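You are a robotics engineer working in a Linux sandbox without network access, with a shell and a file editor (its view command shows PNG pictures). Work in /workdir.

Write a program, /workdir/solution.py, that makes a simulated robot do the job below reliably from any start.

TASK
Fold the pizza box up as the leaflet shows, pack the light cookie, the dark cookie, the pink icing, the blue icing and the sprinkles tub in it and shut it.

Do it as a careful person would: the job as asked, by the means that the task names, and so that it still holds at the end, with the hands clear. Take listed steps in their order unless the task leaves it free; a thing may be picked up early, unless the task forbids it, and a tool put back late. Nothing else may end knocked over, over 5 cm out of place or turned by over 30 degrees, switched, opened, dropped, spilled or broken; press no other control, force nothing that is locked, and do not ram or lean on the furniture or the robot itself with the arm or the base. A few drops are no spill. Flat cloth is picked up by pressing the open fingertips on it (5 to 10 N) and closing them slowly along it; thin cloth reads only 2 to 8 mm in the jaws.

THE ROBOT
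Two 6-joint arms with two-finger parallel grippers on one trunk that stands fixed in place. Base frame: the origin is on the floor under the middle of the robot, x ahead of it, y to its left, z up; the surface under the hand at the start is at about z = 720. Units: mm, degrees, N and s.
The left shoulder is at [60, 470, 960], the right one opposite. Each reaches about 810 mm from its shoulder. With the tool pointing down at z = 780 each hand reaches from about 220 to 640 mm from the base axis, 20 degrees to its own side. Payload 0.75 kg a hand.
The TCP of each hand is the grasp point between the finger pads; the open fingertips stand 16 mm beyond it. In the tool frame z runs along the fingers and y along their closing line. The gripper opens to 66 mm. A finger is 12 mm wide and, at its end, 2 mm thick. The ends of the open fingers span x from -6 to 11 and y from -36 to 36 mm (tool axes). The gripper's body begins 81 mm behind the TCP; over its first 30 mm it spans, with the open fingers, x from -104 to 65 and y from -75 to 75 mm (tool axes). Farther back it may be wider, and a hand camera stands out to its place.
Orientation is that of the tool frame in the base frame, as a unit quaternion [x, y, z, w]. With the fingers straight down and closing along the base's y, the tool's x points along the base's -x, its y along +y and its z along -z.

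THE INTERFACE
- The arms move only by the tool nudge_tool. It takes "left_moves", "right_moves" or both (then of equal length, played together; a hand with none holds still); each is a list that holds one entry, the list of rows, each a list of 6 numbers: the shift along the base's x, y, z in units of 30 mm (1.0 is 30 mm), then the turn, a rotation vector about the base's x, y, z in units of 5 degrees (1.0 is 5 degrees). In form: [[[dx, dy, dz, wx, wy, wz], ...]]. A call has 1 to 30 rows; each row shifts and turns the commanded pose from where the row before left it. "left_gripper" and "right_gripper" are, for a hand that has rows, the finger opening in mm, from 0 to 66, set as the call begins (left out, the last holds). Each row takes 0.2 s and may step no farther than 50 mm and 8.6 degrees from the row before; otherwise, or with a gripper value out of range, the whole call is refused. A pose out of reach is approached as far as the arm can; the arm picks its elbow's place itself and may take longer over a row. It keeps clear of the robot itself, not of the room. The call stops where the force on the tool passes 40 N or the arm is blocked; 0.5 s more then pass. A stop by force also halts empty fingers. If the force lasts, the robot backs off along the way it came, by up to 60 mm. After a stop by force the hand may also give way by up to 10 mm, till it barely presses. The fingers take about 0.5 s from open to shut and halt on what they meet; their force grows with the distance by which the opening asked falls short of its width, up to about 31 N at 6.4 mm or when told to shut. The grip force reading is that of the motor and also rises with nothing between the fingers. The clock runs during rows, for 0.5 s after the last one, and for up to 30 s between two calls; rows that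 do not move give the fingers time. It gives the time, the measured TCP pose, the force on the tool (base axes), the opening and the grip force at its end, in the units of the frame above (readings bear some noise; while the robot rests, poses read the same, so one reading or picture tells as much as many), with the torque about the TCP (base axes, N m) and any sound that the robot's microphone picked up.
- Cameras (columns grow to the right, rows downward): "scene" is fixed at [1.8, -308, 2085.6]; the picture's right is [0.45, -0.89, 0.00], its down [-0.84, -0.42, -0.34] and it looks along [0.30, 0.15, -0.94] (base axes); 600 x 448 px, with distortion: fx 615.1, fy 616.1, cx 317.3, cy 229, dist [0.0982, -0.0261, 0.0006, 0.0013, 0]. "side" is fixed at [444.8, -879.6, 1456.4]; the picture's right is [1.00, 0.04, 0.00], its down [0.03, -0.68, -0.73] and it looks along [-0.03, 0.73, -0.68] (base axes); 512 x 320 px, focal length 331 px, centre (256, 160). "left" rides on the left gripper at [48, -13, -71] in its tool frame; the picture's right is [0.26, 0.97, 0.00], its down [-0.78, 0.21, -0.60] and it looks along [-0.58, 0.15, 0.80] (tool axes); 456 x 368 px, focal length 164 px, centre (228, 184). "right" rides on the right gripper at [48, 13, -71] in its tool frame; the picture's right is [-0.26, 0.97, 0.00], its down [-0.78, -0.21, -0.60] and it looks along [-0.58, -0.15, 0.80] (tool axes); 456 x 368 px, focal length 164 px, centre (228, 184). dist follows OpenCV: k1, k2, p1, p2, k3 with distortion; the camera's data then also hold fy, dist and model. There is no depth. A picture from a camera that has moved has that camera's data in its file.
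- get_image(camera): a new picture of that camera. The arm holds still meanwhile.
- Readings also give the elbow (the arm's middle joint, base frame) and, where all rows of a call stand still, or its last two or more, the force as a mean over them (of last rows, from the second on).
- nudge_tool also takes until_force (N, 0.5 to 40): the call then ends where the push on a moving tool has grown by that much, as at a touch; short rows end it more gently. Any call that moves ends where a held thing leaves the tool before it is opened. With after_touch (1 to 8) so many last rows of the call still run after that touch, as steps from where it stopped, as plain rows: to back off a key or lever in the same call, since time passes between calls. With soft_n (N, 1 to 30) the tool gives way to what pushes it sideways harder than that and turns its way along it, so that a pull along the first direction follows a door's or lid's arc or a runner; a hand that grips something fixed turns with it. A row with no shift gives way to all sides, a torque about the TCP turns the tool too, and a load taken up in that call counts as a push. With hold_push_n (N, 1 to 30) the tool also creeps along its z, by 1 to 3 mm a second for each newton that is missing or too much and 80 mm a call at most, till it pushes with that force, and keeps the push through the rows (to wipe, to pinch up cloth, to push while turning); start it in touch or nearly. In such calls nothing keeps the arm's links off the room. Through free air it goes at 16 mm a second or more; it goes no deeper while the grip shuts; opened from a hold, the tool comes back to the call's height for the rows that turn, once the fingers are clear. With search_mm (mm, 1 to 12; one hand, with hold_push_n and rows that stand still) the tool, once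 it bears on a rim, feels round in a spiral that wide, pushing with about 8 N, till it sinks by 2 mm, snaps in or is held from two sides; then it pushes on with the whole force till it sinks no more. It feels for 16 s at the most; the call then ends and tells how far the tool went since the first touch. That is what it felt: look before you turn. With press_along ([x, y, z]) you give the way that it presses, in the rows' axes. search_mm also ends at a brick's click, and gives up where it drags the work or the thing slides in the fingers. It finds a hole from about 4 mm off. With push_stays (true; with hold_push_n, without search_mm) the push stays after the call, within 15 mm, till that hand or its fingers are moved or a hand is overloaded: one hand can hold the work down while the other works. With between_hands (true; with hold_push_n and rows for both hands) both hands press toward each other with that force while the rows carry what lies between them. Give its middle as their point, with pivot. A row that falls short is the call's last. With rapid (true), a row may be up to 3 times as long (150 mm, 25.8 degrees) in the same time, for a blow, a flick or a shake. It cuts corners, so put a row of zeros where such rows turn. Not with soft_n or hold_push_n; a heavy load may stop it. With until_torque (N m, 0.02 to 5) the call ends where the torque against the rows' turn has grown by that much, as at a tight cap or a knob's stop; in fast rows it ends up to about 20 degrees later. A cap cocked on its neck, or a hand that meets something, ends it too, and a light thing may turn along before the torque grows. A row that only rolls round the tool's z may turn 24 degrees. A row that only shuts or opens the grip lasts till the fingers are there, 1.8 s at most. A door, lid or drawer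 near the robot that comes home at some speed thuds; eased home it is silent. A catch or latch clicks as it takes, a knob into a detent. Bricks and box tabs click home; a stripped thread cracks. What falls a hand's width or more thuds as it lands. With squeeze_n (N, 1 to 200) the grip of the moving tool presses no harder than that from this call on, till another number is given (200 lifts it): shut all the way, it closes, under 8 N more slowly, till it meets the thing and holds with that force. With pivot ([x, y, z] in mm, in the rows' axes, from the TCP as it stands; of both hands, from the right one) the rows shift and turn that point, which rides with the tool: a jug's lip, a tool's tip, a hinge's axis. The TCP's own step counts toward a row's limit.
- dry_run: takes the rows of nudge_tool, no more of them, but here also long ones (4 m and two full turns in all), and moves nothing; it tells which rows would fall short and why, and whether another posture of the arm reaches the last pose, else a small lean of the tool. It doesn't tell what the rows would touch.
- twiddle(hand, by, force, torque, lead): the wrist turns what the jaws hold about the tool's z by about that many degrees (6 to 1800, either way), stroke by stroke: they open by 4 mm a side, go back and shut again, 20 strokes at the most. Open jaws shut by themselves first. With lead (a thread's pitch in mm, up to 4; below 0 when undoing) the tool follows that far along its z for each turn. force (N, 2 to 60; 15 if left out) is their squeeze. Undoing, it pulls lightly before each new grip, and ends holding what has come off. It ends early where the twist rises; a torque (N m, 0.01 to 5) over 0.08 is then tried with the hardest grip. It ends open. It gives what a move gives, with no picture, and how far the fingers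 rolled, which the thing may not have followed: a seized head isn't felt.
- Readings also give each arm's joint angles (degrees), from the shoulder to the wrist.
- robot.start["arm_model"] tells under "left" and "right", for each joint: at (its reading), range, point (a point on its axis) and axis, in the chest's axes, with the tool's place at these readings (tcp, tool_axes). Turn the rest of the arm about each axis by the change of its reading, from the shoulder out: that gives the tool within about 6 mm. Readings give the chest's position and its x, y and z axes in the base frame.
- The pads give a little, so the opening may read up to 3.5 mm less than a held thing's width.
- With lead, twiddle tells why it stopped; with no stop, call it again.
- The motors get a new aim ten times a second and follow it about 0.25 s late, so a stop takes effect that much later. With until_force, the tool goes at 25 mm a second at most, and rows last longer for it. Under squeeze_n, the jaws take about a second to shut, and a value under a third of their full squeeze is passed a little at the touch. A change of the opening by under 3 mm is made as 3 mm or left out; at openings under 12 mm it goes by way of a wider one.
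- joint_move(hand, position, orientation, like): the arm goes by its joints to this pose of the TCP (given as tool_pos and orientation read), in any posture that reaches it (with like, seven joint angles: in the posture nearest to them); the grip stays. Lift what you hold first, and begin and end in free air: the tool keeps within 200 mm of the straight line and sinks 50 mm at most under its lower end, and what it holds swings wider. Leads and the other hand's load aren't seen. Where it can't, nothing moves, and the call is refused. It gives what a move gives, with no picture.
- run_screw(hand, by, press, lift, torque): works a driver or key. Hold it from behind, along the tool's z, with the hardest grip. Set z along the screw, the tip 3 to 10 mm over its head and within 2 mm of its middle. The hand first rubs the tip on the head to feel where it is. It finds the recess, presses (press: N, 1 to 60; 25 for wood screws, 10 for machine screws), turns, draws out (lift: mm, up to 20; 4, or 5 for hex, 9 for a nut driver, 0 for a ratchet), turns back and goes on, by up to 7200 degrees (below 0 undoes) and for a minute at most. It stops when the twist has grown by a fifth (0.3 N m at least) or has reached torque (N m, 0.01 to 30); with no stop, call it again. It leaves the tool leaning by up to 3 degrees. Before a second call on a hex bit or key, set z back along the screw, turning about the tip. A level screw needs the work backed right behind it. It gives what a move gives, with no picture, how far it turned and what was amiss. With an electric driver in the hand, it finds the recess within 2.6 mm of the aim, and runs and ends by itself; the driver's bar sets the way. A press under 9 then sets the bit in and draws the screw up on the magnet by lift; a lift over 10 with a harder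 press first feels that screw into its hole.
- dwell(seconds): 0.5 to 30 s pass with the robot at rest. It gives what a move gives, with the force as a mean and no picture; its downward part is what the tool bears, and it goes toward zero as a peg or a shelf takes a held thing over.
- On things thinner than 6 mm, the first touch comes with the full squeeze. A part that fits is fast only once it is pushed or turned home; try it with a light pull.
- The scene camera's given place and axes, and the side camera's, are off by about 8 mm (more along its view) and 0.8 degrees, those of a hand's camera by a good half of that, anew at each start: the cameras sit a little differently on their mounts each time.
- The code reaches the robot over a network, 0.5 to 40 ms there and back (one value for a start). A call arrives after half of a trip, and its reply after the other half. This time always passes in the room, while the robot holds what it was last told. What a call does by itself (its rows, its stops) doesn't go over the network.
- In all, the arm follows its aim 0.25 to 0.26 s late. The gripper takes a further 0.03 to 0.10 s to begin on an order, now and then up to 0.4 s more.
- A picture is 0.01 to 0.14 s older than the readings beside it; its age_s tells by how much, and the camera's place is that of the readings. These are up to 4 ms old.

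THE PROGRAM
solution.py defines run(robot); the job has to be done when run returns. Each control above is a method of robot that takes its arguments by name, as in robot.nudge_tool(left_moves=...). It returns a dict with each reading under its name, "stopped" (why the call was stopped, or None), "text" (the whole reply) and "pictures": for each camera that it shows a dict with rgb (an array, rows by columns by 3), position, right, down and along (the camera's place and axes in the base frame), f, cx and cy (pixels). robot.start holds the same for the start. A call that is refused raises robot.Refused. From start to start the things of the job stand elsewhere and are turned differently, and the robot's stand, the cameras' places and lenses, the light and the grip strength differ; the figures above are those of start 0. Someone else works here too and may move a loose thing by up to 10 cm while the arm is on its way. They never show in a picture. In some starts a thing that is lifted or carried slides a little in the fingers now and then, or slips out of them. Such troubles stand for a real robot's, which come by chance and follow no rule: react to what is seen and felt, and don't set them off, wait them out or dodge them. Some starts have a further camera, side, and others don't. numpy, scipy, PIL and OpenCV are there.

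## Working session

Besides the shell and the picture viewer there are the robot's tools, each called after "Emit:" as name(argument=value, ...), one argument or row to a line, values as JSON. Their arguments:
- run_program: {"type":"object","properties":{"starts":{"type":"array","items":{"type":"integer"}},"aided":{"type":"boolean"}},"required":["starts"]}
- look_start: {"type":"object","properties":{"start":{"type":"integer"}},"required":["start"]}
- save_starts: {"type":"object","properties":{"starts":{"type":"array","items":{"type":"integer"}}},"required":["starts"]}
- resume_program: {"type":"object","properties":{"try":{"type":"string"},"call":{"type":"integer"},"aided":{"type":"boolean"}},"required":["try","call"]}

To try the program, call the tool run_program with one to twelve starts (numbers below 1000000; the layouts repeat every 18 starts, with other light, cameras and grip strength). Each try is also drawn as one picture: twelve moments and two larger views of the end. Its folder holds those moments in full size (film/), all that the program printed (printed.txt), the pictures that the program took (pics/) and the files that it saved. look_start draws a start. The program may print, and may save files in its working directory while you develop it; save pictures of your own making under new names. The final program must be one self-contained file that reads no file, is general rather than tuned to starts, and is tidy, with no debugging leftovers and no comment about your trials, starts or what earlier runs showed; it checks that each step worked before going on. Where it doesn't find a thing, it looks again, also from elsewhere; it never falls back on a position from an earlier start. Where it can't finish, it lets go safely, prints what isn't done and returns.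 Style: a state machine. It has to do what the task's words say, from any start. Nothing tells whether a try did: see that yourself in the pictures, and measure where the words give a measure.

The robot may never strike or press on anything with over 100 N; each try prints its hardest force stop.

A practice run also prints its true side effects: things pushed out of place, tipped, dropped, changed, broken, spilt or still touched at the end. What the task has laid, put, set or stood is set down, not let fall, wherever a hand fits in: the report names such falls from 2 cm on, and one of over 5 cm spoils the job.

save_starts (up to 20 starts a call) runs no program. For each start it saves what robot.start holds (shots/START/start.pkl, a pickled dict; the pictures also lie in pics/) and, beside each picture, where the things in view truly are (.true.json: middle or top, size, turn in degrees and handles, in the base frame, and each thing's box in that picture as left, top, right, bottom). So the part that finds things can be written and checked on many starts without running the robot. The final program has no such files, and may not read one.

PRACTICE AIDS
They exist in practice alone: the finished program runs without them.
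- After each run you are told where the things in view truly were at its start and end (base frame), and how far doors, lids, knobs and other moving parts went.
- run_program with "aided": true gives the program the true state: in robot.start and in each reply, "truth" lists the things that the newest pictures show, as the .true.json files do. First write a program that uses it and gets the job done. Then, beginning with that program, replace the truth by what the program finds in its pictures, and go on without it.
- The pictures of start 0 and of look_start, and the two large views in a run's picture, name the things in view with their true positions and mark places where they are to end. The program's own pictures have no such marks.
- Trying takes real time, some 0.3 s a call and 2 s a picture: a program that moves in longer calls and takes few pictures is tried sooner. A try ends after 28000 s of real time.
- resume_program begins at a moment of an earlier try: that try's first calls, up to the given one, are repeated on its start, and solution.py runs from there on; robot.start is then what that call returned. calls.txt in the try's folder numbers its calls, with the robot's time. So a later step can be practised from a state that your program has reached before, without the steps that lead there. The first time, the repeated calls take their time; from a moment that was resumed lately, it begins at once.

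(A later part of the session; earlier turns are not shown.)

```bash
cd /workdir; cat src/a_geometry.py src/b_arm.py src/c_card.py
```

```text
"""Fold a pizza box from its flat blank, pack five things from the tray into it and shut it.

The robot first calibrates its arms and cameras on the flat blank. From then on a hinged model of
the card is fitted to the pictures after every action, and a state machine picks the next action
from what it sees. Units are mm, degrees, N and s.
"""
from contextlib import suppress

import cv2
import numpy as np
from scipy.spatial.transform import Rotation


# ---------------------------------------------------------------------------------------- geometry

X, Y, Z = np.eye(3)
TABLE = 720.
DOWN = np.diag([-1., 1., -1.])


class Trouble(Exception):
    """An action went otherwise than planned."""


class Unreachable(Trouble):
    """An action can't be done with the work where it lies."""


class Slipped(Trouble):
    """What the fingers held has left them."""


def vec(*values):
    return np.array(values, float)


def unit(v):
    return v / np.linalg.norm(v, axis=-1, keepdims=True)


def cos_sin(angle):
    return np.cos(np.radians(angle)), np.sin(np.radians(angle))


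def turn(v):
    """The rotation matrix of a rotation vector."""
    return cv2.Rodrigues(np.radians(v))[0]


def turn_of(R):
    """The rotation vector of a rotation matrix."""
    return np.degrees(Rotation.from_matrix(R).as_rotvec())


def tool_axes(closing, pointing):
    """The orientation of a hand whose fingers point and close along these directions."""
    z = unit(pointing)
    y = unit(closing - z * (closing @ z))
    return np.c_[np.cross(y, z), y, z]


def slide(direction):
    """The twist of a shift by one millimetre."""
    return np.r_[direction, 0, 0, 0]


def spin(axis, point):
    """The twist of a turn by one degree about an axis through a point."""
    return np.radians(np.r_[np.cross(point, axis), axis])


def freedoms(R, point):
    """The six twists along and about the axes of a frame."""
    return [slide(axis) for axis in R.T] + [spin(axis, point) for axis in R.T]


# ---------------------------------------------------------------------------------------- the arms
# A pose is (the point between the fingertips, the tool's axes). An arm's fault is the errors of its
# six joints' zeros, then the shift and the turn of its foot.

SHOULDER = {'left': vec(60, 470, 960), 'right': vec(60, -470, 960)}
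JOINT_SIGN = {'left': vec(-1, 1, 1, -1, 1, -1), 'right': np.ones(6)}
UPPER_ARM, FOREARM, HAND = vec(59.62, 0, 299.98), 300., 199.8
TIP = vec(4, 0, 16)
FAULTLESS = np.zeros(12)
FLANGE = np.array([[0, 0, 1], [0, 1, 0], [-1, 0, 0.]])
LOWEST, HIGHEST = vec(-170, -100, 5, -170, 12, -172), vec(170, 67, 170, 170, 123, 172)
HULL = vec((0, 33, 0, 20), (0, -33, 0, 20), (-4, 70, -106, 22), (-4, -70, -106, 22), (-94, 0, -111, 35),
           (51, 0, -101, 32), (-4, 0, -146, 45), (-4, 0, -216, 40))     # balls round the hand: x, y, z, radius
HEADROOM = {'left': 24, 'right': -14}               # of the hand's body over the table; the left works over the tray
SAG = vec(0, .15, .13, .45, .45, 0)                 # degrees per N m of gravity
GIVE = vec(.35, .1, .11, .35, .5, 2.)               # degrees per N m of push
FRICTION = vec(.18, .45, .55, .22, .3, .25)         # degrees by which a moving joint trails


def links(hand, q, fault=FAULTLESS):
    """The pose at these joint readings, a point on each joint's axis, and the axes."""
    q, shoulder = q + fault[:6], SHOULDER[hand] + fault[6:9]
    waist = turn(fault[9:]) @ turn(q[0] * Z)
    upper = waist @ turn(q[1] * Y)
    fore = upper @ turn((q[2] - 90) * Y)
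    rolled = fore @ turn(q[3] * X)
    flange = rolled @ turn(q[4] * Y) @ turn(q[5] * X)
    elbow = shoulder + upper @ UPPER_ARM
    wrist = elbow + FOREARM * fore[:, 0]
    R = flange @ FLANGE
    return ((wrist + R @ (TIP + HAND * Z), R), np.array([shoulder] * 2 + [elbow] + [wrist] * 3),
            np.array([waist[:, 2], upper[:, 1], fore[:, 1], fore[:, 0], rolled[:, 1], flange[:, 0]]))


def joints_for(hand, pose, fault):
    """The joint readings that give a pose, or None where it is out of reach."""
    foot = turn(fault[9:]).T
    R = foot @ pose[1]
    wrist = foot @ (pose[0] - SHOULDER[hand] - fault[6:9]) - R @ (TIP + HAND * Z)
    out, span, upper = np.hypot(*wrist[:2]), np.linalg.norm(wrist), np.linalg.norm(UPPER_ARM)
    if not 100 < span < upper + FOREARM:
        return None
    rise = np.arctan2(wrist[2], out) + np.arccos((upper ** 2 + span ** 2 - FOREARM ** 2) / (2 * upper * span))
    waist, shoulder, pitch = np.degrees([np.arctan2(wrist[1], wrist[0]), np.arctan2(UPPER_ARM[2], UPPER_ARM[0]) - rise,
                                         np.arctan2(upper * np.sin(rise) - wrist[2], out - upper * np.cos(rise))])
    M = (turn(waist * Z) @ turn(pitch * Y)).T @ R @ FLANGE.T
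    bends = np.arctan2(M[1, 0], -M[2, 0]), np.arccos(np.clip(M[0, 0], -1, 1)), np.arctan2(M[0, 1], M[0, 2])
    return vec(waist, shoulder, pitch + 90 - shoulder, *np.degrees(bends)) - fault[:6]


def weight_torques(hand, q):
    """What the arm's own weight puts on each joint, in N m."""
    (_, R), points, axes = links(hand, q)
    shoulder, elbow, wrist = points[1:4]
    masses = ((.8, .3 * shoulder + .7 * elbow), (.8, .65 * elbow + .35 * wrist), (.32, .15 * elbow + .85 * wrist),
              (.41, wrist + 50 * R[:, 2]), (.45, wrist + 110 * R[:, 2] - 12 * R[:, 0]))
    torques = np.zeros(6)
    for last, (mass, centre) in enumerate(masses, 2):
        torques[:last] += (np.cross(centre - points[:last], -9.81e-3 * mass * Z) * axes[:last]).sum(1)
    return torques


def hull(pose):
    """The middles of the balls that enclose the hand."""
    return pose[0] + HULL[:, :3] @ pose[1].T


def shifted(pose, shift):
    return pose[0] + shift, pose[1]


def drawn_back(pose, distance):
    """The pose moved back along the fingers."""
    return shifted(pose, -distance * pose[1][:, 2])


class Arm:
    """Moves one hand, making up for its joints' zero errors, their sag and their friction."""

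    def __init__(self, robot, hand, fault):
        self.robot, self.hand, self.fault, self.reading = robot, hand, fault, robot.start
        self.longer, self.clicks = 0., 0
        self.resume()

    def resume(self):
        """Takes the arm's measured posture as its aim."""
        self.q, self.way, self.trim, self.push = self.joints, np.zeros(6), np.zeros(6), np.zeros(3)
        self.command = links(self.hand, self.feed())[0]

    @property
    def joints(self):
        return np.delete(self.reading[self.hand + '_joint angles'], 2) * JOINT_SIGN[self.hand]

    @property
    def gap(self):
        return self.reading[self.hand + '_finger_gap']

    @property
    def pose(self):
        return self.pose_at(self.joints)

    @property
    def aim(self):
        return self.pose_at(self.q)

    def pose_at(self, q):
        return drawn_back(links(self.hand, q, self.fault)[0], -self.longer)

    def joints_at(self, pose):
        return joints_for(self.hand, drawn_back(pose, self.longer), self.fault)

    def margin(self, pose):
        """How far a pose is from the joints' limits and from the robot's frame; below 0 it can't be had."""
        q = self.joints_at(pose)
        if q is None:
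            return -99.
        x, y, z = hull(pose).T
        if (z - HULL[:, 3])[2:].min() < TABLE + HEADROOM[self.hand]:
            return -50.
        beam = np.hypot(np.maximum(x - 150, 0), np.maximum(z - 833, 0)) - 30
        pedestal = np.hypot(x - 60, y - SHOULDER[self.hand][1]) - 110
        trunk = np.hypot(np.maximum(x - 120, 0), np.maximum(abs(y) - 80, 0)) - 30
        return min((q - LOWEST).min(), (HIGHEST - q).min(), (np.array([beam, pedestal, trunk]) - HULL[:, 3]).min() / 2)

    def easiest(self, plan, styles):
        """The style for which the arm best reaches all the poses of plan(*style), and those poses."""
        plans = [plan(*style) for style in styles]
        margins = [min(22, *map(self.margin, poses)) for poses in plans]
        if max(margins) < 1:
            raise Unreachable(f'the {self.hand} hand finds no way to reach the work')
        return styles[np.argmax(margins)], plans[np.argmax(margins)]

    def solve(self, pose):
        if self.margin(pose) < -3:
            raise Trouble(f'the {self.hand} hand cannot reach {pose[0].round()}')
        return self.joints_at(pose)

    def feed(self):
        """The joint angles to ask for so that the arm comes to rest at its aim, with its push."""
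        (tip, _), points, axes = links(self.hand, self.q)
        weight = weight_torques(self.hand, self.q)
        friction = FRICTION + vec(0, .085 * abs(weight[1]), 0, 0, 0, 0)
        push = np.cross(axes, tip - points) @ self.push / 1000
        return self.q - SAG * weight + friction * self.way + GIVE * push + self.trim

    def note(self, reading):
        self.reading = reading
        self.clicks += sum(line.count('click') for line in reading['text'].splitlines() if line.startswith('heard'))
        if reading['stopped']:
            self.resume()
            if 'left the tool' in reading['stopped']:
                raise Slipped(f'the {self.hand} hand has lost its hold')
            raise Trouble(f'the {self.hand} hand was stopped')

    def jump(self, pose):
        """Goes through free air by the joints."""
        q = self.solve(pose)
        self.q, self.way, self.trim, self.push = q, np.sign(q - self.joints), np.zeros(6), np.zeros(3)
        asked = self.feed()
        tip, R = self.command = links(self.hand, asked)[0]
        self.note(self.robot.joint_move(
            hand=self.hand, position=(tip - R @ TIP).tolist(), orientation=Rotation.from_matrix(R).as_quat().tolist(),
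            like=np.insert(asked * JOINT_SIGN[self.hand], 2, 0).tolist()))

    def rows(self):
        """The rows that lead from the last command to the present aim."""
        (tip, R), (last_tip, last_R) = links(self.hand, self.feed())[0], self.command
        shift, swing = tip - last_tip - (R - last_R) @ TIP, turn_of(R @ last_R.T)
        count = int(max(np.linalg.norm(shift) / 49, np.linalg.norm(swing) / 8.5)) + 1
        self.command = tip, R
        return [(np.r_[shift / 30, swing / 5] / count).tolist()] * count

    def send(self, rows, gap=None, squeeze=200):
        grip = {} if gap is None else {self.hand + '_gripper': float(gap), 'squeeze_n': squeeze}
        for k in range(0, len(rows), 30):
            self.note(self.robot.nudge_tool(**{self.hand + '_moves': [rows[k:k + 30]]}, **grip))

    def follow(self, poses, push=None, gap=None):
        """Goes through the poses, while its push (N, a vector) changes evenly to the one given."""
        postures = [self.solve(pose) for pose in poses]
        pushes = np.linspace(self.push, self.push if push is None else push, len(poses) + 1)[1:]
        rows = []
        for q, self.push in zip(postures, pushes):
            self.q, self.way = q, np.clip(self.way + (q - self.q) / .05, -1, 1)
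            rows += self.rows()
        self.send(rows, gap)

    def line(self, pose, step=25, swing=6, **more):
        """Goes straight to a pose and slows down at the end."""
        tip, R = self.aim
        shift, rotation = pose[0] - tip, turn_of(pose[1] @ R.T)
        count = int(max(np.linalg.norm(shift) / step, np.linalg.norm(rotation) / swing)) + 1
        shares = np.r_[1:count, count - .35, count - .08, count] / count if count > 1 else [1]
        self.follow([(tip + share * shift, turn(share * rotation) @ R) for share in shares], **more)

    def shift(self, shift, **more):
        self.line(shifted(self.aim, shift), **more)

    def press(self, push):
        self.follow([self.aim], push)

    def bear(self, poses, push):
        """Goes through the poses and keeps up the push by following the work as it yields; gives that shift."""
        way, sunk = unit(push), 0.
        for part in [poses[:1]] + [poses[k:k + 5] for k in range(0, len(poses), 5)]:
            self.follow([shifted(pose, sunk * way) for pose in part], push)
            sunk = np.clip(sunk + (self.pose[0] - self.aim[0]) @ way, 0, 9)
        return sunk * way

    def grip(self, gap, rows=2, squeeze=200):
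        self.send([[0.] * 6] * rows, gap, squeeze)

    def hold(self, seconds):
        self.note(self.robot.dwell(seconds=seconds))

    def settle(self):
        """Works off what the joints still lack of their aim."""
        for _ in range(3):
            miss = self.q - self.joints
            off = abs(miss) > .12 * vec(1, 1, 1, 2, 2, 4)
            if not off.any():
                return
            self.trim += np.where(off & (np.sign(miss) == np.sign(self.way)), .8 * miss, 0)
            self.way = np.where(off, np.sign(miss), self.way)
            self.send(self.rows())


# ---------------------------------------------------------------------------------------- the card

NEAR, FAR = 1, -1       # the box's two sides, along its x axis
BACK, FRONT = 1, -1     # its two ends, along its y axis
HALF_THICKNESS = 1.5
WALL, RIDGE, LID = 48.2, 6.6, 182.3
HALF_WIDTH, HALF_LENGTH, LID_HALF_WIDTH = 91.5, 96.5, 86.6


def blank_parts():
    """name: (parent, point on the crease, direction away from the parent, outline) on the flat blank."""
    def whole(*half):
        return list(half) + [(-x, y) for x, y in half[::-1]]

    def handed(side, *outline):
        return [(side * x, y) for x, y in outline][::side]

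    parts = {
        'base': (None, (0, 0), (0, 0), whole((91.5, -96.5), (91.5, 96.5))),
        'front': ('base', (0, -96.5), (0, -1), whole((91.5, -144.7), (91.5, -96.5))),
        'ridge': ('front', (0, -144.7), (0, -1), whole((88, -151.3), (91.5, -144.7))),
        'inner': ('ridge', (0, -151.3), (0, -1),
                  whole((33, -199), (33, -202), (66, -202), (66, -199), (86, -199), (88, -151.3))),
        'back': ('base', (0, 96.5), (0, 1), whole((91.5, 96.5), (91.5, 144.7))),
        'lid': ('back', (0, 144.7), (0, 1), whole((86.6, 144.7), (86.6, 327))),
        'flap': ('lid', (0, 327), (0, 1), whole((80, 327), (68, 368))),
    }
    for side in (NEAR, FAR):
        parts['side', side] = ('base', (side * 91.5, 0), (side, 0),
                               handed(side, (91.5, -93.3), (139.5, -93.3), (139.5, 93.3), (91.5, 93.3)))
        parts['ear', side, FRONT] = (('side', side), (0, -93.3), (0, -1),
                                     handed(side, (94.5, -93.3), (94.5, -155), (126, -155), (137, -137), (137, -93.3)))
        parts['ear', side, BACK] = (('side', side), (0, 93.3), (0, 1),
                                    handed(side, (137, 93.3), (137, 131), (126, 149), (94.5, 149), (94.5, 93.3)))
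        parts['wing', side] = ('lid', (side * 86.6, 0), (side, 0),
                               handed(side, (86.6, 149), (100, 158), (113, 173), (125, 195), (125, 306), (86.6, 320)))
    return parts


class Blank:
    """The flat blank: its parts, a map of them, and points along their cut edges and creases."""
    CORNER = vec(-150, -215)

    def __init__(self):
        parts = blank_parts()
        self.names = list(parts)
        self.parent = [self.names.index(p[0] or 'base') for p in parts.values()]
        self.crease = np.array([(*p[1], 0) for p in parts.values()], float)
        self.axis = np.cross([(*p[2], 0) for p in parts.values()], Z)
        self.carries = np.eye(len(parts), dtype=bool)
        for k in range(len(parts) - 1, 0, -1):
            self.carries[self.parent[k]] |= self.carries[k]
        self.map = np.full((600, 300), -1, np.int16)
        for k, (*_, outline) in enumerate(parts.values()):
            cv2.fillPoly(self.map, [np.round(outline - self.CORNER).astype(np.int32)], k)
        marks = []
        for k, (*_, outline) in enumerate(parts.values()):
            for a, b in zip(np.array(outline), np.roll(outline, -1, 0)):
                length, along = np.linalg.norm(b - a), unit(b - a)
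                out = vec(along[1], -along[0])
                for s in np.linspace(3, length - 3, int(length / 5.5)) if length > 11 else ():
                    beside = self.part_at(a + s * along + 1.8 * out)
                    if beside < 0 or (k and beside == self.parent[k]):
                        marks.append((*(a + s * along), 0, *along, 0, k, beside >= 0))
        marks = np.array(marks)
        self.point, self.along = marks[:, :3], marks[:, 3:6]
        self.part, self.fold = marks[:, 6].astype(int), marks[:, 7] > 0

    def part_at(self, points):
        cell = np.clip(np.round(points - self.CORNER), 0, (299, 599)).astype(int)
        return self.map[cell[..., 1], cell[..., 0]]


BLANK = Blank()


class Crease:
    """A crease: a point on it, the way its part points when flat, and the way that it folds."""

    def __init__(self, origin, out, up):
        self.origin, self.out, self.up, self.axis = origin, out, up, np.cross(out, up)

    def ray(self, angle):
        cos, sin = cos_sin(angle)
        return cos * self.out + sin * self.up

    def at(self, out, up, angle=0):
        """A point that turns with the part: so far along it, and so far off its inner face."""
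        return self.origin + out * self.ray(angle) + up * self.ray(angle + 90)

    def hand(self, tip, lean, tilt=0, flip=1):
        """A pose closing across the crease: leaning about it, tilted along it, and either way round."""
        return tip, turn(tilt * self.ray(lean)) @ tool_axes(flip * self.ray(lean), -self.ray(lean + 90))


class Box:
    """Where the card lies (x, y, yaw) and how far each of its creases is folded."""

    def __init__(self, values):
        self.values = np.array(values, float)
        self.middle, self.yaw = vec(*self.values[:2], TABLE), self.values[2]
        self.axes = turn(self.yaw * Z)
        R, origin = [self.axes], [self.middle + HALF_THICKNESS * Z]
        for parent, crease, axis, angle in zip(BLANK.parent[1:], BLANK.crease[1:], BLANK.axis[1:], self.values[3:]):
            R.append(R[parent] @ turn(angle * axis))
            origin.append(origin[parent] + (R[parent] - R[-1]) @ crease)
        self.R, self.origin = np.array(R), np.array(origin)

    @property
    def slope(self):
        """How steeply the back wall and the lid rise together."""
        return self['back'] + self['lid'] * LID / (LID + WALL)

    @staticmethod
    def flat(x, y, yaw):
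        return Box(np.r_[x, y, yaw, np.zeros(len(BLANK.names) - 1)])

    @staticmethod
    def index(name):
        return BLANK.names.index(name) + 2

    def __getitem__(self, name):
        return self.values[self.index(name)]

    def with_angles(self, angles):
        values = self.values.copy()
        for name, angle in angles.items():
            values[self.index(name)] = angle
        return Box(values)

    def sloped(self, slope):
        return self.with_angles({'back': slope, 'lid': 0})

    def placed(self, x, y, yaw):
        return Box(np.r_[x, y, yaw, self.values[3:]])

    def at(self, *point):
        """A point given in the box's frame, whose origin is on the table under the base's middle."""
        return self.middle + self.axes @ vec(*point)

    def crease(self, name, along=0):
        """A part's crease, with its origin at this place along it (as on the flat blank)."""
        k = BLANK.names.index(name)
        R, origin = self.R[BLANK.parent[k]], self.origin[BLANK.parent[k]]
        return Crease(origin + R @ (BLANK.crease[k] + along * abs(BLANK.axis[k])), R @ np.cross(Z, BLANK.axis[k]), R[:, 2])

    def points(self):
        """Points along all of its edges."""
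        return self.origin[BLANK.part] + np.einsum('nij,nj->ni', self.R[BLANK.part], BLANK.point)

    def twists(self):
        """How the card moves with each of the values."""
        creases = [spin(R @ axis, origin + R @ crease)
                   for R, origin, axis, crease in zip(self.R, self.origin, BLANK.axis, BLANK.crease)]
        return np.array([slide(X), slide(Y), spin(Z, self.middle)] + creases[1:])

    def hides(self, points, eye):
        """Which of the points some part of the card hides from the eye."""
        near = (points[None] - self.origin[:, None]) @ self.R
        far = (eye - self.origin)[:, None] @ self.R
        crosses = (near[..., 2] * far[..., 2] < 0) & (abs(near[..., 2]) > 2)
        share = near[..., 2:] / np.where(crosses[..., None], near[..., 2:] - far[..., 2:], 1)
        hit = BLANK.part_at((near + share * (far - near))[..., :2])
        return (crosses & (hit == np.arange(len(self.R))[:, None])).any(0)
```

```bash
cd /workdir; cat src/e_bench.py src/h_states.py
```

```text
# ---------------------------------------------------------------------------------------- looking and getting about

PARKED = {'left': (vec(350, 330, 985), DOWN), 'right': (vec(400, -680, 950), DOWN)}


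def gazing(target, R, distance):
    """The pose from which the hand's camera sees a target, clear of the fingers, at this distance."""
    return target - R @ (vec(44, 0, -87) + distance * unit(vec(-.15, 0, 1))), R


class Bench:
    """The two arms, the cameras and what is known of the card."""

    def __init__(self, robot):
        self.robot, self.rig = robot, Rig(robot.start)
        self.left, self.right = (Arm(robot, hand, self.rig.values[Rig.FAULT[hand]]) for hand in ('left', 'right'))
        self.box = Box.flat(400, -250, 180)
        self.stale, self.unsure = False, []

    def view(self, camera):
        arm = {'left': self.left, 'right': self.right}.get(camera)
        if arm:
            arm.grip(66, rows=1)
        return View(self.rig, camera, self.robot.get_image(camera=camera)['pictures'][camera], arm and arm.joints)

    def room(self, pose):
        """How far the hand would be from the card and from whatever is low on the table."""
        balls = hull(pose)
        to_card = np.linalg.norm(balls[:, None] - self.box.points(), axis=2).min(1)
        return (np.minimum(to_card, balls[:, 2] - TABLE - 25) - HULL[:, 3]).min()

    def travel(self, arm, pose):
        """Takes an empty hand to a pose in free air, over the top of the card."""
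        here = arm.aim
        needed = min(20, self.room(here) - 3, self.room(pose) - 3)
        for rise, fall in sorted(grid(*[np.arange(0, 161, 40)] * 2), key=sum):
            start, end = shifted(here, rise * Z), shifted(pose, fall * Z)
            if min(arm.margin(start) + 99 * (rise == 0), arm.margin(end)) < -3:
                continue
            way = np.linspace(arm.joints_at(start) if rise else arm.q, arm.joints_at(end), 16)
            if min(self.room(arm.pose_at(q)) for q in way) > needed:
                break
        else:
            raise Trouble(f'the {arm.hand} hand finds no free way')
        if rise:
            arm.line(start, step=45)
        try:
            arm.jump(end)
        except self.robot.Refused:
            for q in way[3::4]:
                arm.jump(arm.pose_at(q))
        if fall:
            arm.line(pose, step=45)

    def park(self, arm):
        self.travel(arm, PARKED[arm.hand])

    def stations(self, arm, count):
        """A short tour of widely different postures from which the hand's camera sees the flat blank."""
        poses = []
        for y, distance, heading, tilt, way in grid((-130, 60, 250), (200, 290), np.arange(0, 360, 45), (0, 25, 45),
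                                                    np.arange(0, 360, 60)):
            pose = gazing(self.box.at(0, y, 0), turn(tilt * vec(*cos_sin(way), 0)) @ turn(heading * Z) @ DOWN, distance)
            if arm.margin(pose) > 10 and self.room(pose) > 40 and (hull(pose)[:, 0] + HULL[:, 3]).max() < 600:
                poses.append(pose)
        q = np.array([arm.joints_at(pose) for pose in poses]) * vec(3, 2, 2, 1, 2, .7)
        chosen = [np.linalg.norm(q - q.mean(0), axis=1).argmin()]
        while len(chosen) < count:
            chosen.append(np.linalg.norm(q[:, None] - q[chosen], axis=2).min(1).argmax())
        tour = [chosen.pop(0)]
        while chosen:
            tour.append(chosen.pop(np.linalg.norm(q[chosen] - q[tour[-1]], axis=1).argmin()))
        return [poses[k] for k in tour]

    def feel_fingers(self):
        """Finds the right hand's true length by touching the blank."""
        arm, heights = self.right, []
        arm.grip(0)
        for y in (-40, 120):
            def plan(x, heading):
                return [(self.box.at(x, y, z), turn(heading * Z) @ DOWN) for z in (70, 12, -2)]
            _, (above, near, under) = arm.easiest(plan, grid((0, 60, -60), (0, 45, -45)))
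            self.travel(arm, above)
            arm.line(near)
            arm.line(under, step=5)
            heights.append(arm.pose[0][2] - TABLE - 2 * HALF_THICKNESS)
            arm.line(above)
        arm.longer += np.mean(heights)
        self.stale = True

    def look(self):
        """Finds the card anew; where creases have been worked on, the right hand's camera looks from two ends."""
        arm, views = self.right, []
        y = 170 if any(BLANK.carries[BLANK.names.index('back'), BLANK.names.index(name)] for name in self.unsure) else 0
        for tilt in (30, -30) if self.unsure else ():
            def plan(lean, heading):
                R = turn(tilt * self.box.axes[:, 0]) @ turn((self.box.yaw + 180 + heading) * Z) @ turn(lean * Y) @ DOWN
                return [gazing(self.box.at(0, y, 25 + y / 4), R, 270)]
            self.travel(arm, arm.easiest(plan, grid((0, -15, 15), (0, 25, -25)))[1][0])
            views.append(self.view('right'))
        self.park(arm)
        views.insert(0, self.view('scene'))
        self.box = track(self.box, views, self.unsure)
        if agreement(self.box, views) < .45:
            self.unsure = BLANK.names[1:]
            raise Trouble('the card is not to be seen as expected')
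        self.stale, self.unsure = False, []

    def expect(self, angles):
        """Notes which creases an action works on, and where it should leave them."""
        self.box = self.box.with_angles(angles)
        self.unsure = [name for name in BLANK.names if name in angles or name in self.unsure]

    def approach(self, arm, pose, gap):
        """Goes to the pose from which an action begins, and makes sure that the card has not been moved."""
        arm.grip(gap, rows=1)
        self.travel(arm, pose)
        self.stale = True
        seen = track(self.box, [self.view('scene')])
        if np.linalg.norm((seen.values - self.box.values)[:3] * (1, 1, 2)) > 5:
            raise Trouble('the card has been moved')

    def pin(self):
        """The left hand holds the box down by the ridge of its front wall."""
        def plan(pitch, roll, x, heading):
            pointing = self.box.axes @ turn(heading * Z) @ vec(0, *cos_sin(-pitch))
            on = self.box.at(x, -92, 50), tool_axes(np.cross(pointing, Z), pointing) @ turn(roll * Z)
            return [shifted(on, 45 * Z), on]

        arm = self.left
        _, (above, on) = arm.easiest(plan, grid((52, 45), (0, 90, -90), (0, 30, 60), (10, -10, 30, -30)))
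        self.approach(arm, above, 0)
        arm.line(on, step=15)
        arm.press(-10 * Z)

    def unpin(self):
        self.left.shift(45 * Z, push=0 * Z)
        self.park(self.left)



# ---------------------------------------------------------------------------------------- the state machine
# Where the right arm best reaches each piece of work: the box's x, y and yaw.

FOR_SIDES, FOR_FRONT = vec(405, -325, 162), vec(412, -385, 187)
FOR_WING, FOR_FLAP = {FAR: vec(365, -222, 167), NEAR: vec(405, -205, 190)}, vec(402, -205, 187)
EARS = [('ear', side, end) for end in (FRONT, BACK) for side in (NEAR, FAR)]


class Job(Folder):
    """Each state looks at its part of the job. It acts on it and comes again, or hands on to the next state."""
    TRIES = {'survey': 4, 'sides': 16, 'ears': 24, 'front_wall': 16, 'back_wall': 6, 'wings': 14, 'flap': 6}

    def __init__(self, robot):
        super().__init__(robot)
        self.state, self.visits = 'survey', dict.fromkeys(self.TRIES, 0)
        self.tabs, self.level = 0, False

    def run(self):
        while self.state != 'done':
            self.visits[self.state] += 1
            if self.visits[self.state] > self.TRIES[self.state]:
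                self.give_up()
                return
            self.step()

    def step(self):
        try:
            if self.stale:
                self.look()
            self.state = getattr(self, self.state)() or self.state
        except (Trouble, self.robot.Refused) as trouble:
            print(f'{self.state}: {trouble}')
            self.visits[self.state] += 2
            self.let_go()

    def let_go(self):
        """Frees both hands after trouble."""
        for arm in (self.right, self.left):
            for move in (lambda: arm.grip(66, rows=3),
                         lambda: arm.line(drawn_back(arm.aim, 50), push=0 * Z), lambda: self.park(arm)):
                try:
                    if np.linalg.norm(arm.aim[0] - PARKED[arm.hand][0]) > 40:
                        move()
                except (Trouble, self.robot.Refused):
                    arm.resume()

    def give_up(self):
        self.let_go()
        states = list(self.TRIES)
        print('Not done:', ', '.join(states[states.index(self.state):]))

    def slide_to(self, place):
        if max(self.box['side', NEAR], self.box['side', FAR]) > 80:
            self.move_box(place)
        else:
            self.move_blank(place)

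    def work(self, place, action, *args):
        """Does an action if the card is in reach and about at this place; else slides it there."""
        off = place - self.box.values[:3]
        if np.hypot(*off[:2]) < 40 and abs(off[2]) < 12:
            with suppress(Unreachable):
                return action(*args)
        self.slide_to(place)

    def survey(self):
        """Finds the blank and calibrates both arms and the cameras on it."""
        self.rig.values[:] = 0
        for arm in (self.left, self.right):
            arm.jump(PARKED[arm.hand])
        views = [self.view('scene')]
        self.box = find_blank(views[0])
        for arm, count in ((self.right, 13), (self.left, 9)):
            for pose in self.stations(arm, count):
                self.travel(arm, pose)
                views.append(self.view(arm.hand))
            self.park(arm)
        if abs(find_blank(self.view('scene')).values - self.box.values).max() > 2:
            raise Trouble('the blank has been moved')
        self.box, good = calibrate(self.box, views)
        if len(good) < .75 * len(views):
            raise Trouble('the views of the blank disagree')
        self.feel_fingers()
        return 'sides'

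    def sides(self):
        low = [side for side in (NEAR, FAR) if self.box['side', side] < 80.5]
        if not low:
            return 'ears'
        angle = self.box['side', low[0]]
        if angle < 35:
            self.work(FOR_SIDES, self.lift_side, low[0])
        else:
            self.work(FOR_SIDES, self.stand_side, low[0], 145 if angle < 78 else 149)

    def ears(self):
        low = [ear for ear in EARS if self.box[ear] < 83]
        if not low:
            return 'front_wall'
        self.work(FOR_FRONT, self.fold_ear, *low[0][1:])

    def front_wall(self):
        front, fold = self.box['front'], self.box['ridge'] + self.box['inner']
        if front > 80 and fold > 165 and self.tabs >= 2:
            if self.level:
                return 'back_wall'
            self.work(FOR_FRONT, self.level_ridge)
        elif fold > 45:
            self.work(FOR_FRONT, self.lock_front)
        elif front > 40:
            self.work(FOR_FRONT, self.roll_front)
        elif front > 15:
            self.work(FOR_FRONT, self.raise_front)
        else:
            self.work(FOR_FRONT, self.tip_over, FRONT)

    def back_wall(self):
        if self.box.slope > 12:
            return 'wings'
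        self.work(FOR_FRONT, self.tip_over, BACK)

    def wings(self):
        low = [side for side in (FAR, NEAR) if self.box['wing', side] < 85]
        if not low:
            return 'flap'
        self.work(FOR_WING[low[0]], self.fold_wing, low[0])

    def flap(self):
        if self.box['flap'] > 50:
            return 'done'
        self.work(FOR_FLAP, self.fold_flap)


def run(robot):
    Job(robot).run()
```

```bash
cd /workdir; cat src/f_folding.py
```

```text
# ---------------------------------------------------------------------------------------- folding
# A crease keeps about two thirds of an angle at which it has been held, so each is bent well past its aim.

SET_TIME = 8
FLIPS = (1, -1)


def styles(*tilts):
    return [(tilt, flip) for tilt in tilts for flip in FLIPS]


def kept(angle):
    """Where a crease comes to rest after it was held at this angle."""
    return .645 * (angle - 12)


class Folder(Bench):
    """The right hand's work on the card. Each action starts from what was last seen."""

    def pinch_ear(self, crease, style):
        """Grips a flat ear across its width, with one fingertip in the slit beside it."""
        arm = self.right

        def pose(out, up, lean):
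            return crease.hand(crease.at(out, up), lean, *style)

        self.approach(arm, pose(21, 60, -2), 60)
        for out, lean in ((21, -2), (23, -1), (21, -3)):
            arm.line(pose(out, 6, lean), push=0 * Z)
            arm.settle()
            arm.line(pose(out, 0, lean), push=-7 * Z)
            arm.grip(34, rows=5, squeeze=12)
            if 40 < arm.gap < 44:
                arm.line(pose(23, -1.5, 0))
                arm.grip(0, rows=3)
                return
            arm.grip(60)
        raise Trouble('the fingers missed the ear')

    def moved(self, pose, place, share=1):
        """Where a pose that is fixed to the card goes as the card is carried to a place (x, y, yaw)."""
        shift = share * (place - self.box.values[:3])
        R = turn(shift[2] * Z)
        return self.box.middle + shift * (1, 1, 0) + R @ (pose[0] - self.box.middle), R @ pose[1]

    def carry(self, place):
        shift = place - self.box.values[:3]
        count = int(max(np.hypot(*shift[:2]) / 15, abs(shift[2]) / 3)) + 2
        self.right.follow([self.moved(self.right.aim, place, (k + 1) / count) for k in range(count)])
        self.box = self.box.placed(*place)

    def move_blank(self, place):
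        """Slides the flat blank under the open fingertips, by the end that is farther from where it belongs."""
        def plan(y, heading, lean):
            pose = self.box.at(0, y, 2), turn(heading * Z) @ turn(lean * Y) @ DOWN
            return [shifted(pose, 50 * Z), pose, self.moved(pose, place, .5), shifted(self.moved(pose, place), 50 * Z)]

        arm, goal = self.right, self.box.placed(*place)
        ends = sorted((y for y in (-80, 0, 120, 240) if self.box.at(0, y, 0)[0] > 290),
                      key=lambda y: -np.linalg.norm(goal.at(0, y, 0) - self.box.at(0, y, 0)))
        _, (above, on, *_) = arm.easiest(plan, [(y, heading, lean) for y in ends[:1] or [-120]
                                                for lean in (0, -20) for heading in (0, 45, -45)])
        self.approach(arm, above, 66)
        arm.line(on, step=15)
        arm.bear([on], -15 * Z)
        self.carry(place)
        arm.shift(50 * Z, push=0 * Z)

    def move_box(self, place):
        """Slides the box by a side wall."""
        def plan(side, flip):
            crease = self.box.crease(('side', side))
            pose = crease.hand(crease.at(1, 20), 0, 0, flip)
            return [shifted(pose, 60 * Z), pose, shifted(self.moved(pose, place), 60 * Z), self.moved(pose, place)]

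        arm = self.right
        _, (above, grip, *_) = arm.easiest(plan, styles(*[side for side in (FAR, NEAR) if self.box['side', side] > 80]))
        self.approach(arm, above, 30)
        arm.line(grip)
        self.take_card()
        self.carry(place)
        arm.grip(30)
        arm.shift(60 * Z)

    def take_card(self):
        """Shuts the right hand on the faces of the card."""
        self.right.grip(0, rows=3)
        if not 1 < self.right.gap < 5:
            raise Trouble('the fingers missed the card')

    def lift_side(self, side):
        """Levers a flat side wall up by its front ear, in three strokes."""
        arm, crease = self.right, self.box.crease(('side', side), -118)

        def stroke(tilt, flip, out=23):
            return [crease.hand(crease.at(out, -1, lean), lean, tilt, flip) for lean in range(1, 47, 3)]

        style, poses = arm.easiest(stroke, styles(10, -10))
        self.pinch_ear(crease, style)
        self.expect({('side', side): 76, ('ear', side, FRONT): 0})
        for squeeze in (200, 200, 12):
            arm.grip(0, rows=4, squeeze=squeeze)
            arm.follow(poses, push=-2 * Z)
            arm.hold(SET_TIME)
            arm.grip(47)
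            arm.follow(stroke(*style, out=25)[-2::-2], push=-3 * Z)
        arm.shift(70 * Z, push=0 * Z)

    def stand_side(self, side, top):
        """Takes a half-raised side wall by its middle and bends it inward."""
        arm, crease = self.right, self.box.crease(('side', side))
        edge = WALL * cos_sin(self.box['side', side])[0]

        def plan(*style):
            around = crease.hand(crease.at(max(12, edge - 22), 14), -12, *style)
            return [shifted(around, 60 * Z), around] + [crease.hand(crease.at(0, 27, lean) + 6 * crease.out, lean, *style)
                                                        for lean in np.linspace(-12, top - 87, 14)]

        _, (above, around, *bend) = arm.easiest(plan, styles(0, 12, -12, 22, -22))
        self.approach(arm, above, 60)
        self.expect({('side', side): kept(top), ('ear', side, FRONT): 0, ('ear', side, BACK): 0})
        arm.line(around)
        arm.grip(30)
        arm.line(bend[0], gap=0)
        arm.grip(0)
        arm.grip(7)
        self.take_card()
        arm.follow(bend[1:], push=-2 * Z)
        arm.hold(SET_TIME + 2)
        arm.follow(bend[:1:-1], push=0 * Z)
        arm.grip(30, rows=3)
        arm.shift(70 * Z)

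    def fold_ear(self, side, end):
        """Turns an ear in; once it is over the flat card, the hand presses down so that the box stays put."""
        arm, name = self.right, ('ear', side, end)
        crease = Crease(self.box.at(side * HALF_WIDTH, end * 93.3, 26), end * self.box.axes[:, 1], -side * self.box.axes[:, 0])
        start, top = self.box[name], 153

        def plan(flip, first=start, last=top):
            return [(crease.at(44, 0, angle), tool_axes(flip * crease.ray(angle + 90), -Z))
                    for angle in np.linspace(first, last, int(abs(last - first) / 6) + 2)]

        (flip,), bend = arm.easiest(plan, [(1,), (-1,)])
        self.approach(arm, shifted(bend[0], 55 * Z), 30)
        arm.line(bend[0])
        self.take_card()
        self.expect({('side', side): self.box['side', side], name: kept(top)})
        free = sum(np.linspace(start, top, len(bend)) < 35)
        arm.follow([shifted(pose, 2 * Z) for pose in bend[:free]])
        sunk = arm.bear(bend[free:], -12 * Z)
        arm.hold(SET_TIME)
        arm.follow([shifted(pose, sunk) for pose in plan(flip, top, kept(top))])
        arm.grip(30)
        arm.shift(60 * Z, push=0 * Z)

    def tip_over(self, end):
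        """Starts the front or back crease by tipping the box over it, held by an ear."""
        arm, name = self.right, 'back' if end == BACK else 'front'

        def plan(side, *style):
            crease = self.box.crease(name, side * 60)
            return [crease.hand(crease.at(-3.2, 19, lean), lean, *style) for lean in np.linspace(0, -50, 14)]

        arm_styles = [(side, *style) for side in (NEAR, FAR) for style in styles(0, 12, -12)]
        _, poses = arm.easiest(plan, arm_styles)
        self.approach(arm, shifted(poses[0], 60 * Z), 30)
        arm.line(poses[0])
        self.take_card()
        self.expect({name: 20 if end == BACK else 25})
        arm.press(-9 * Z)
        arm.follow(poses)
        arm.hold(SET_TIME)
        arm.follow(poses[::-1])
        arm.grip(20)
        arm.shift(70 * Z, push=0 * Z)

    def raise_front(self):
        """Slides the fingers along the half-raised front flap and stands it up."""
        arm, crease = self.right, self.box.crease('front')

        def plan(*style):
            grip = crease.hand(crease.at(29, 19), -55, *style)
            outside = shifted(grip, 75 * (crease.ray(self.box['front'] + 2) - (grip[1][:, 2] @ crease.axis) * crease.axis))
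            bend = [crease.hand(crease.at(0, 33, lean), lean, *style) for lean in np.linspace(-55, 0, 14)]
            return [drawn_back(bend[4], 80), outside, grip] + bend

        _, (away, outside, grip, *bend) = arm.easiest(plan, styles(0, 12, -12, 22, -22, 30, -30))
        self.approach(arm, outside, 40)
        arm.line(grip)
        self.take_card()
        self.expect({'front': 51})
        arm.follow(bend, push=-3 * Z)
        arm.hold(SET_TIME)
        arm.follow(bend[:3:-1], push=0 * Z)
        arm.grip(20)
        arm.line(away)

    def inner_wall(self, front, ridge, inner, out, off=0):
        """A point of the inner front wall with the creases at these angles, and off its outer face."""
        crease = self.box.with_angles({'front': front, 'ridge': ridge}).crease('inner')
        return crease.at(out, -off, inner)

    def roll_front(self):
        """Bends the front flap's upper half over into the box."""
        arm, crease, start = self.right, self.box.crease('front'), self.box['front']

        def bent(fold, lean, gap, tilt, flip):
            tip, R = crease.hand(self.inner_wall(90, fold / 2, fold / 2, 32, 1.5) - 15 * crease.out, lean, tilt, flip)
            return tip - flip * R[:, 1] * gap / 2, R

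        def plan(*style):
            poses = [crease.hand(self.inner_wall(start + (90 - start) * k, 32.5 * k, 32.5 * k, 32) - 15 * k * crease.out,
                                 start - 90 + (155 - start) * k, *style) for k in np.linspace(0, 1, 28)]
            return [drawn_back(poses[0], 45)] + poses

        style, (outside, *bend) = arm.easiest(plan, styles(0, 12, -12, 22, -22, 30, -30))
        self.approach(arm, outside, 34)
        arm.line(bend[0])
        self.take_card()
        self.expect({'front': 52, 'ridge': 58, 'inner': 18})
        arm.follow(bend[1:7], push=-9 * Z)
        arm.follow(bend[7:])
        for fold, lean, gap in ((75, 60, 10), (88, 55, 17), (100, 48, 24), (112, 40, 30), (125, 30, 30), (138, 22, 30),
                                (150, 15, 30)):
            arm.line(bent(fold, lean, gap, *style), swing=3, push=-6 * Z, gap=gap)
        arm.hold(SET_TIME)
        arm.follow([bent(fold, 15, 30, *style) for fold in np.linspace(150, 90, 7)], push=0 * Z)
        arm.shift(50 * Z)

    def lock_front(self):
        """Squeezes the inner wall against the front wall and rocks it until both tabs click."""
        arm, crease = self.right, self.box.crease('front')
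        start = vec(self.box['front'], self.box['ridge'], self.box['inner'])

        def astride(angles, out, lean, gap, tilt, flip):
            tip, R = crease.hand(self.inner_wall(*angles, out, 1.5), lean, tilt, flip)
            return tip + flip * R[:, 1] * gap / 2, R

        def plan(*style):
            return [astride(start + (vec(90, 95, start[2] - 3) - start) * k, 41 - 3 * k, 15 * k - 20, 64, *style)
                    for k in np.linspace(0, 1, 16)]

        style, poses = arm.easiest(plan, styles(0, 12, -12))
        self.approach(arm, shifted(poses[0], 45 * Z + 8 * crease.out), 64)
        self.expect({'front': 90, 'ridge': 83, 'inner': 96, ('ear', NEAR, FRONT): 90, ('ear', FAR, FRONT): 90})
        arm.line(poses[0])
        arm.follow(poses[1:6], push=-5 * Z)
        arm.follow(poses[6:])
        for inner in np.arange(78, min(start[2], 77), -11.5)[::-1]:
            gap = (crease.origin - self.inner_wall(90, 92, inner, 38, 1.5)) @ crease.out + 1.5
            with suppress(Slipped):
                arm.line(astride((90, 92, inner), 38, 0, gap, *style), push=-4 * Z, gap=gap)
        tip, R = arm.pose
        tip = tip + ((crease.origin - tip) @ crease.out - 3.3) * crease.out
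        for rise in (1, 3, 5, 8):
            with suppress(Slipped):
                arm.line((tip + rise * Z, R), push=0 * Z, gap=0)
            arm.grip(0)
            if arm.gap < 11:
                break
        tip, arm.clicks = arm.pose[0], 0
        for lean in (3, 6, 9, 12, 15, 6, -4, 6, 12, 18):
            arm.line((tip, turn(lean * crease.axis) @ R), swing=3, push=-5 * Z)
            if arm.clicks >= 2:
                break
        self.tabs = arm.clicks
        arm.grip(40)
        arm.line((tip + 55 * Z, R), push=0 * Z)

    def level_ridge(self):
        """Presses the front wall's ridge down level."""
        arm, crease = self.right, self.box.crease('front')
        _, (above, on) = arm.easiest(lambda *style: [crease.hand(crease.at(-3, z), 0, *style) for z in (85, 50)], styles(0))
        self.approach(arm, above, 0)
        arm.line(on, step=12)
        arm.press(-16 * Z)
        arm.line(above, push=0 * Z)
        self.level = True

    def fold_wing(self, side):
        """Lifts the lid by the front end of a wing and twists that wing over, while the left hand holds the box."""
        arm, name, slope = self.right, ('wing', side), self.box.slope
        start, top, level, steep = self.box[name], 160, max(slope, 27), 55

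        def pose(slope, angle, slant, flip, back=0):
            box = self.box.sloped(slope)
            crease, along = box.crease(name, 292), box.crease('flap').out
            cos, sin = cos_sin(slant)
            return (crease.at(32, 0, angle) + back * along,
                    tool_axes(flip * crease.ray(angle + 90), -cos * along - sin * crease.ray(angle)))

        def plan(*style):
            lifted = pose(level, start, *style)
            return ([pose(level, kept(top), *style, 60), (pose(slope, start, *style, 55)[0], lifted[1]),
                     (pose(slope, start, *style)[0], lifted[1]), lifted]
                    + [pose(angle, start, *style) for angle in np.linspace(level, steep, 7)]
                    + [pose(steep, angle, *style) for angle in np.linspace(start, top, 25)])

        style, (away, outside, around, lifted, *bend) = arm.easiest(plan, styles(30, 34, 38))
        self.pin()
        self.approach(arm, outside, 34)
        arm.line(around)
        arm.line(lifted, gap=8)
        self.take_card()
        self.expect({'back': 25, 'lid': 0, name: 90})
        arm.follow(bend[:7], push=-4 * self.box.sloped(steep).crease('flap').out)
        arm.follow(bend[7:])
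        arm.hold(SET_TIME + 2)
        arm.follow([pose(steep + (level - steep) * k, top + (kept(top) - top) * k, *style) for k in np.linspace(0, 1, 12)], push=0 * Z)
        arm.grip(30)
        arm.line(away)
        self.unpin()

    def fold_flap(self):
        """Bends the lid's flap only so far that it stays springy, for its spring holds the lid shut."""
        arm, slope, start, top = self.right, self.box.slope, self.box['flap'] + 4, 118

        def pose(slope, angle, flip):
            crease = self.box.sloped(slope).crease('flap')
            return crease.hand(crease.at(24, 0, angle), angle - 90, 0, flip)

        def plan(flip):
            bend = [pose(slope - 4 * k, start + (top - start) * k, flip) for k in np.linspace(0, 1, 20)]
            return [drawn_back(pose(slope, kept(top), flip), 60), drawn_back(bend[0], 50)] + bend

        (flip,), (away, outside, *bend) = arm.easiest(plan, [(1,), (-1,)])
        self.pin()
        self.approach(arm, outside, 50)
        arm.line(bend[0])
        self.take_card()
        self.expect({'back': self.box['back'], 'lid': self.box['lid'], 'flap': 65})
        arm.follow(bend[1:])
        arm.hold(SET_TIME + 2)
        arm.follow([pose(slope - 4 + 4 * k, top + (kept(top) - top) * k, flip) for k in np.linspace(0, 1, 12)])
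        arm.grip(36)
        arm.line(away)
        self.unpin()
```

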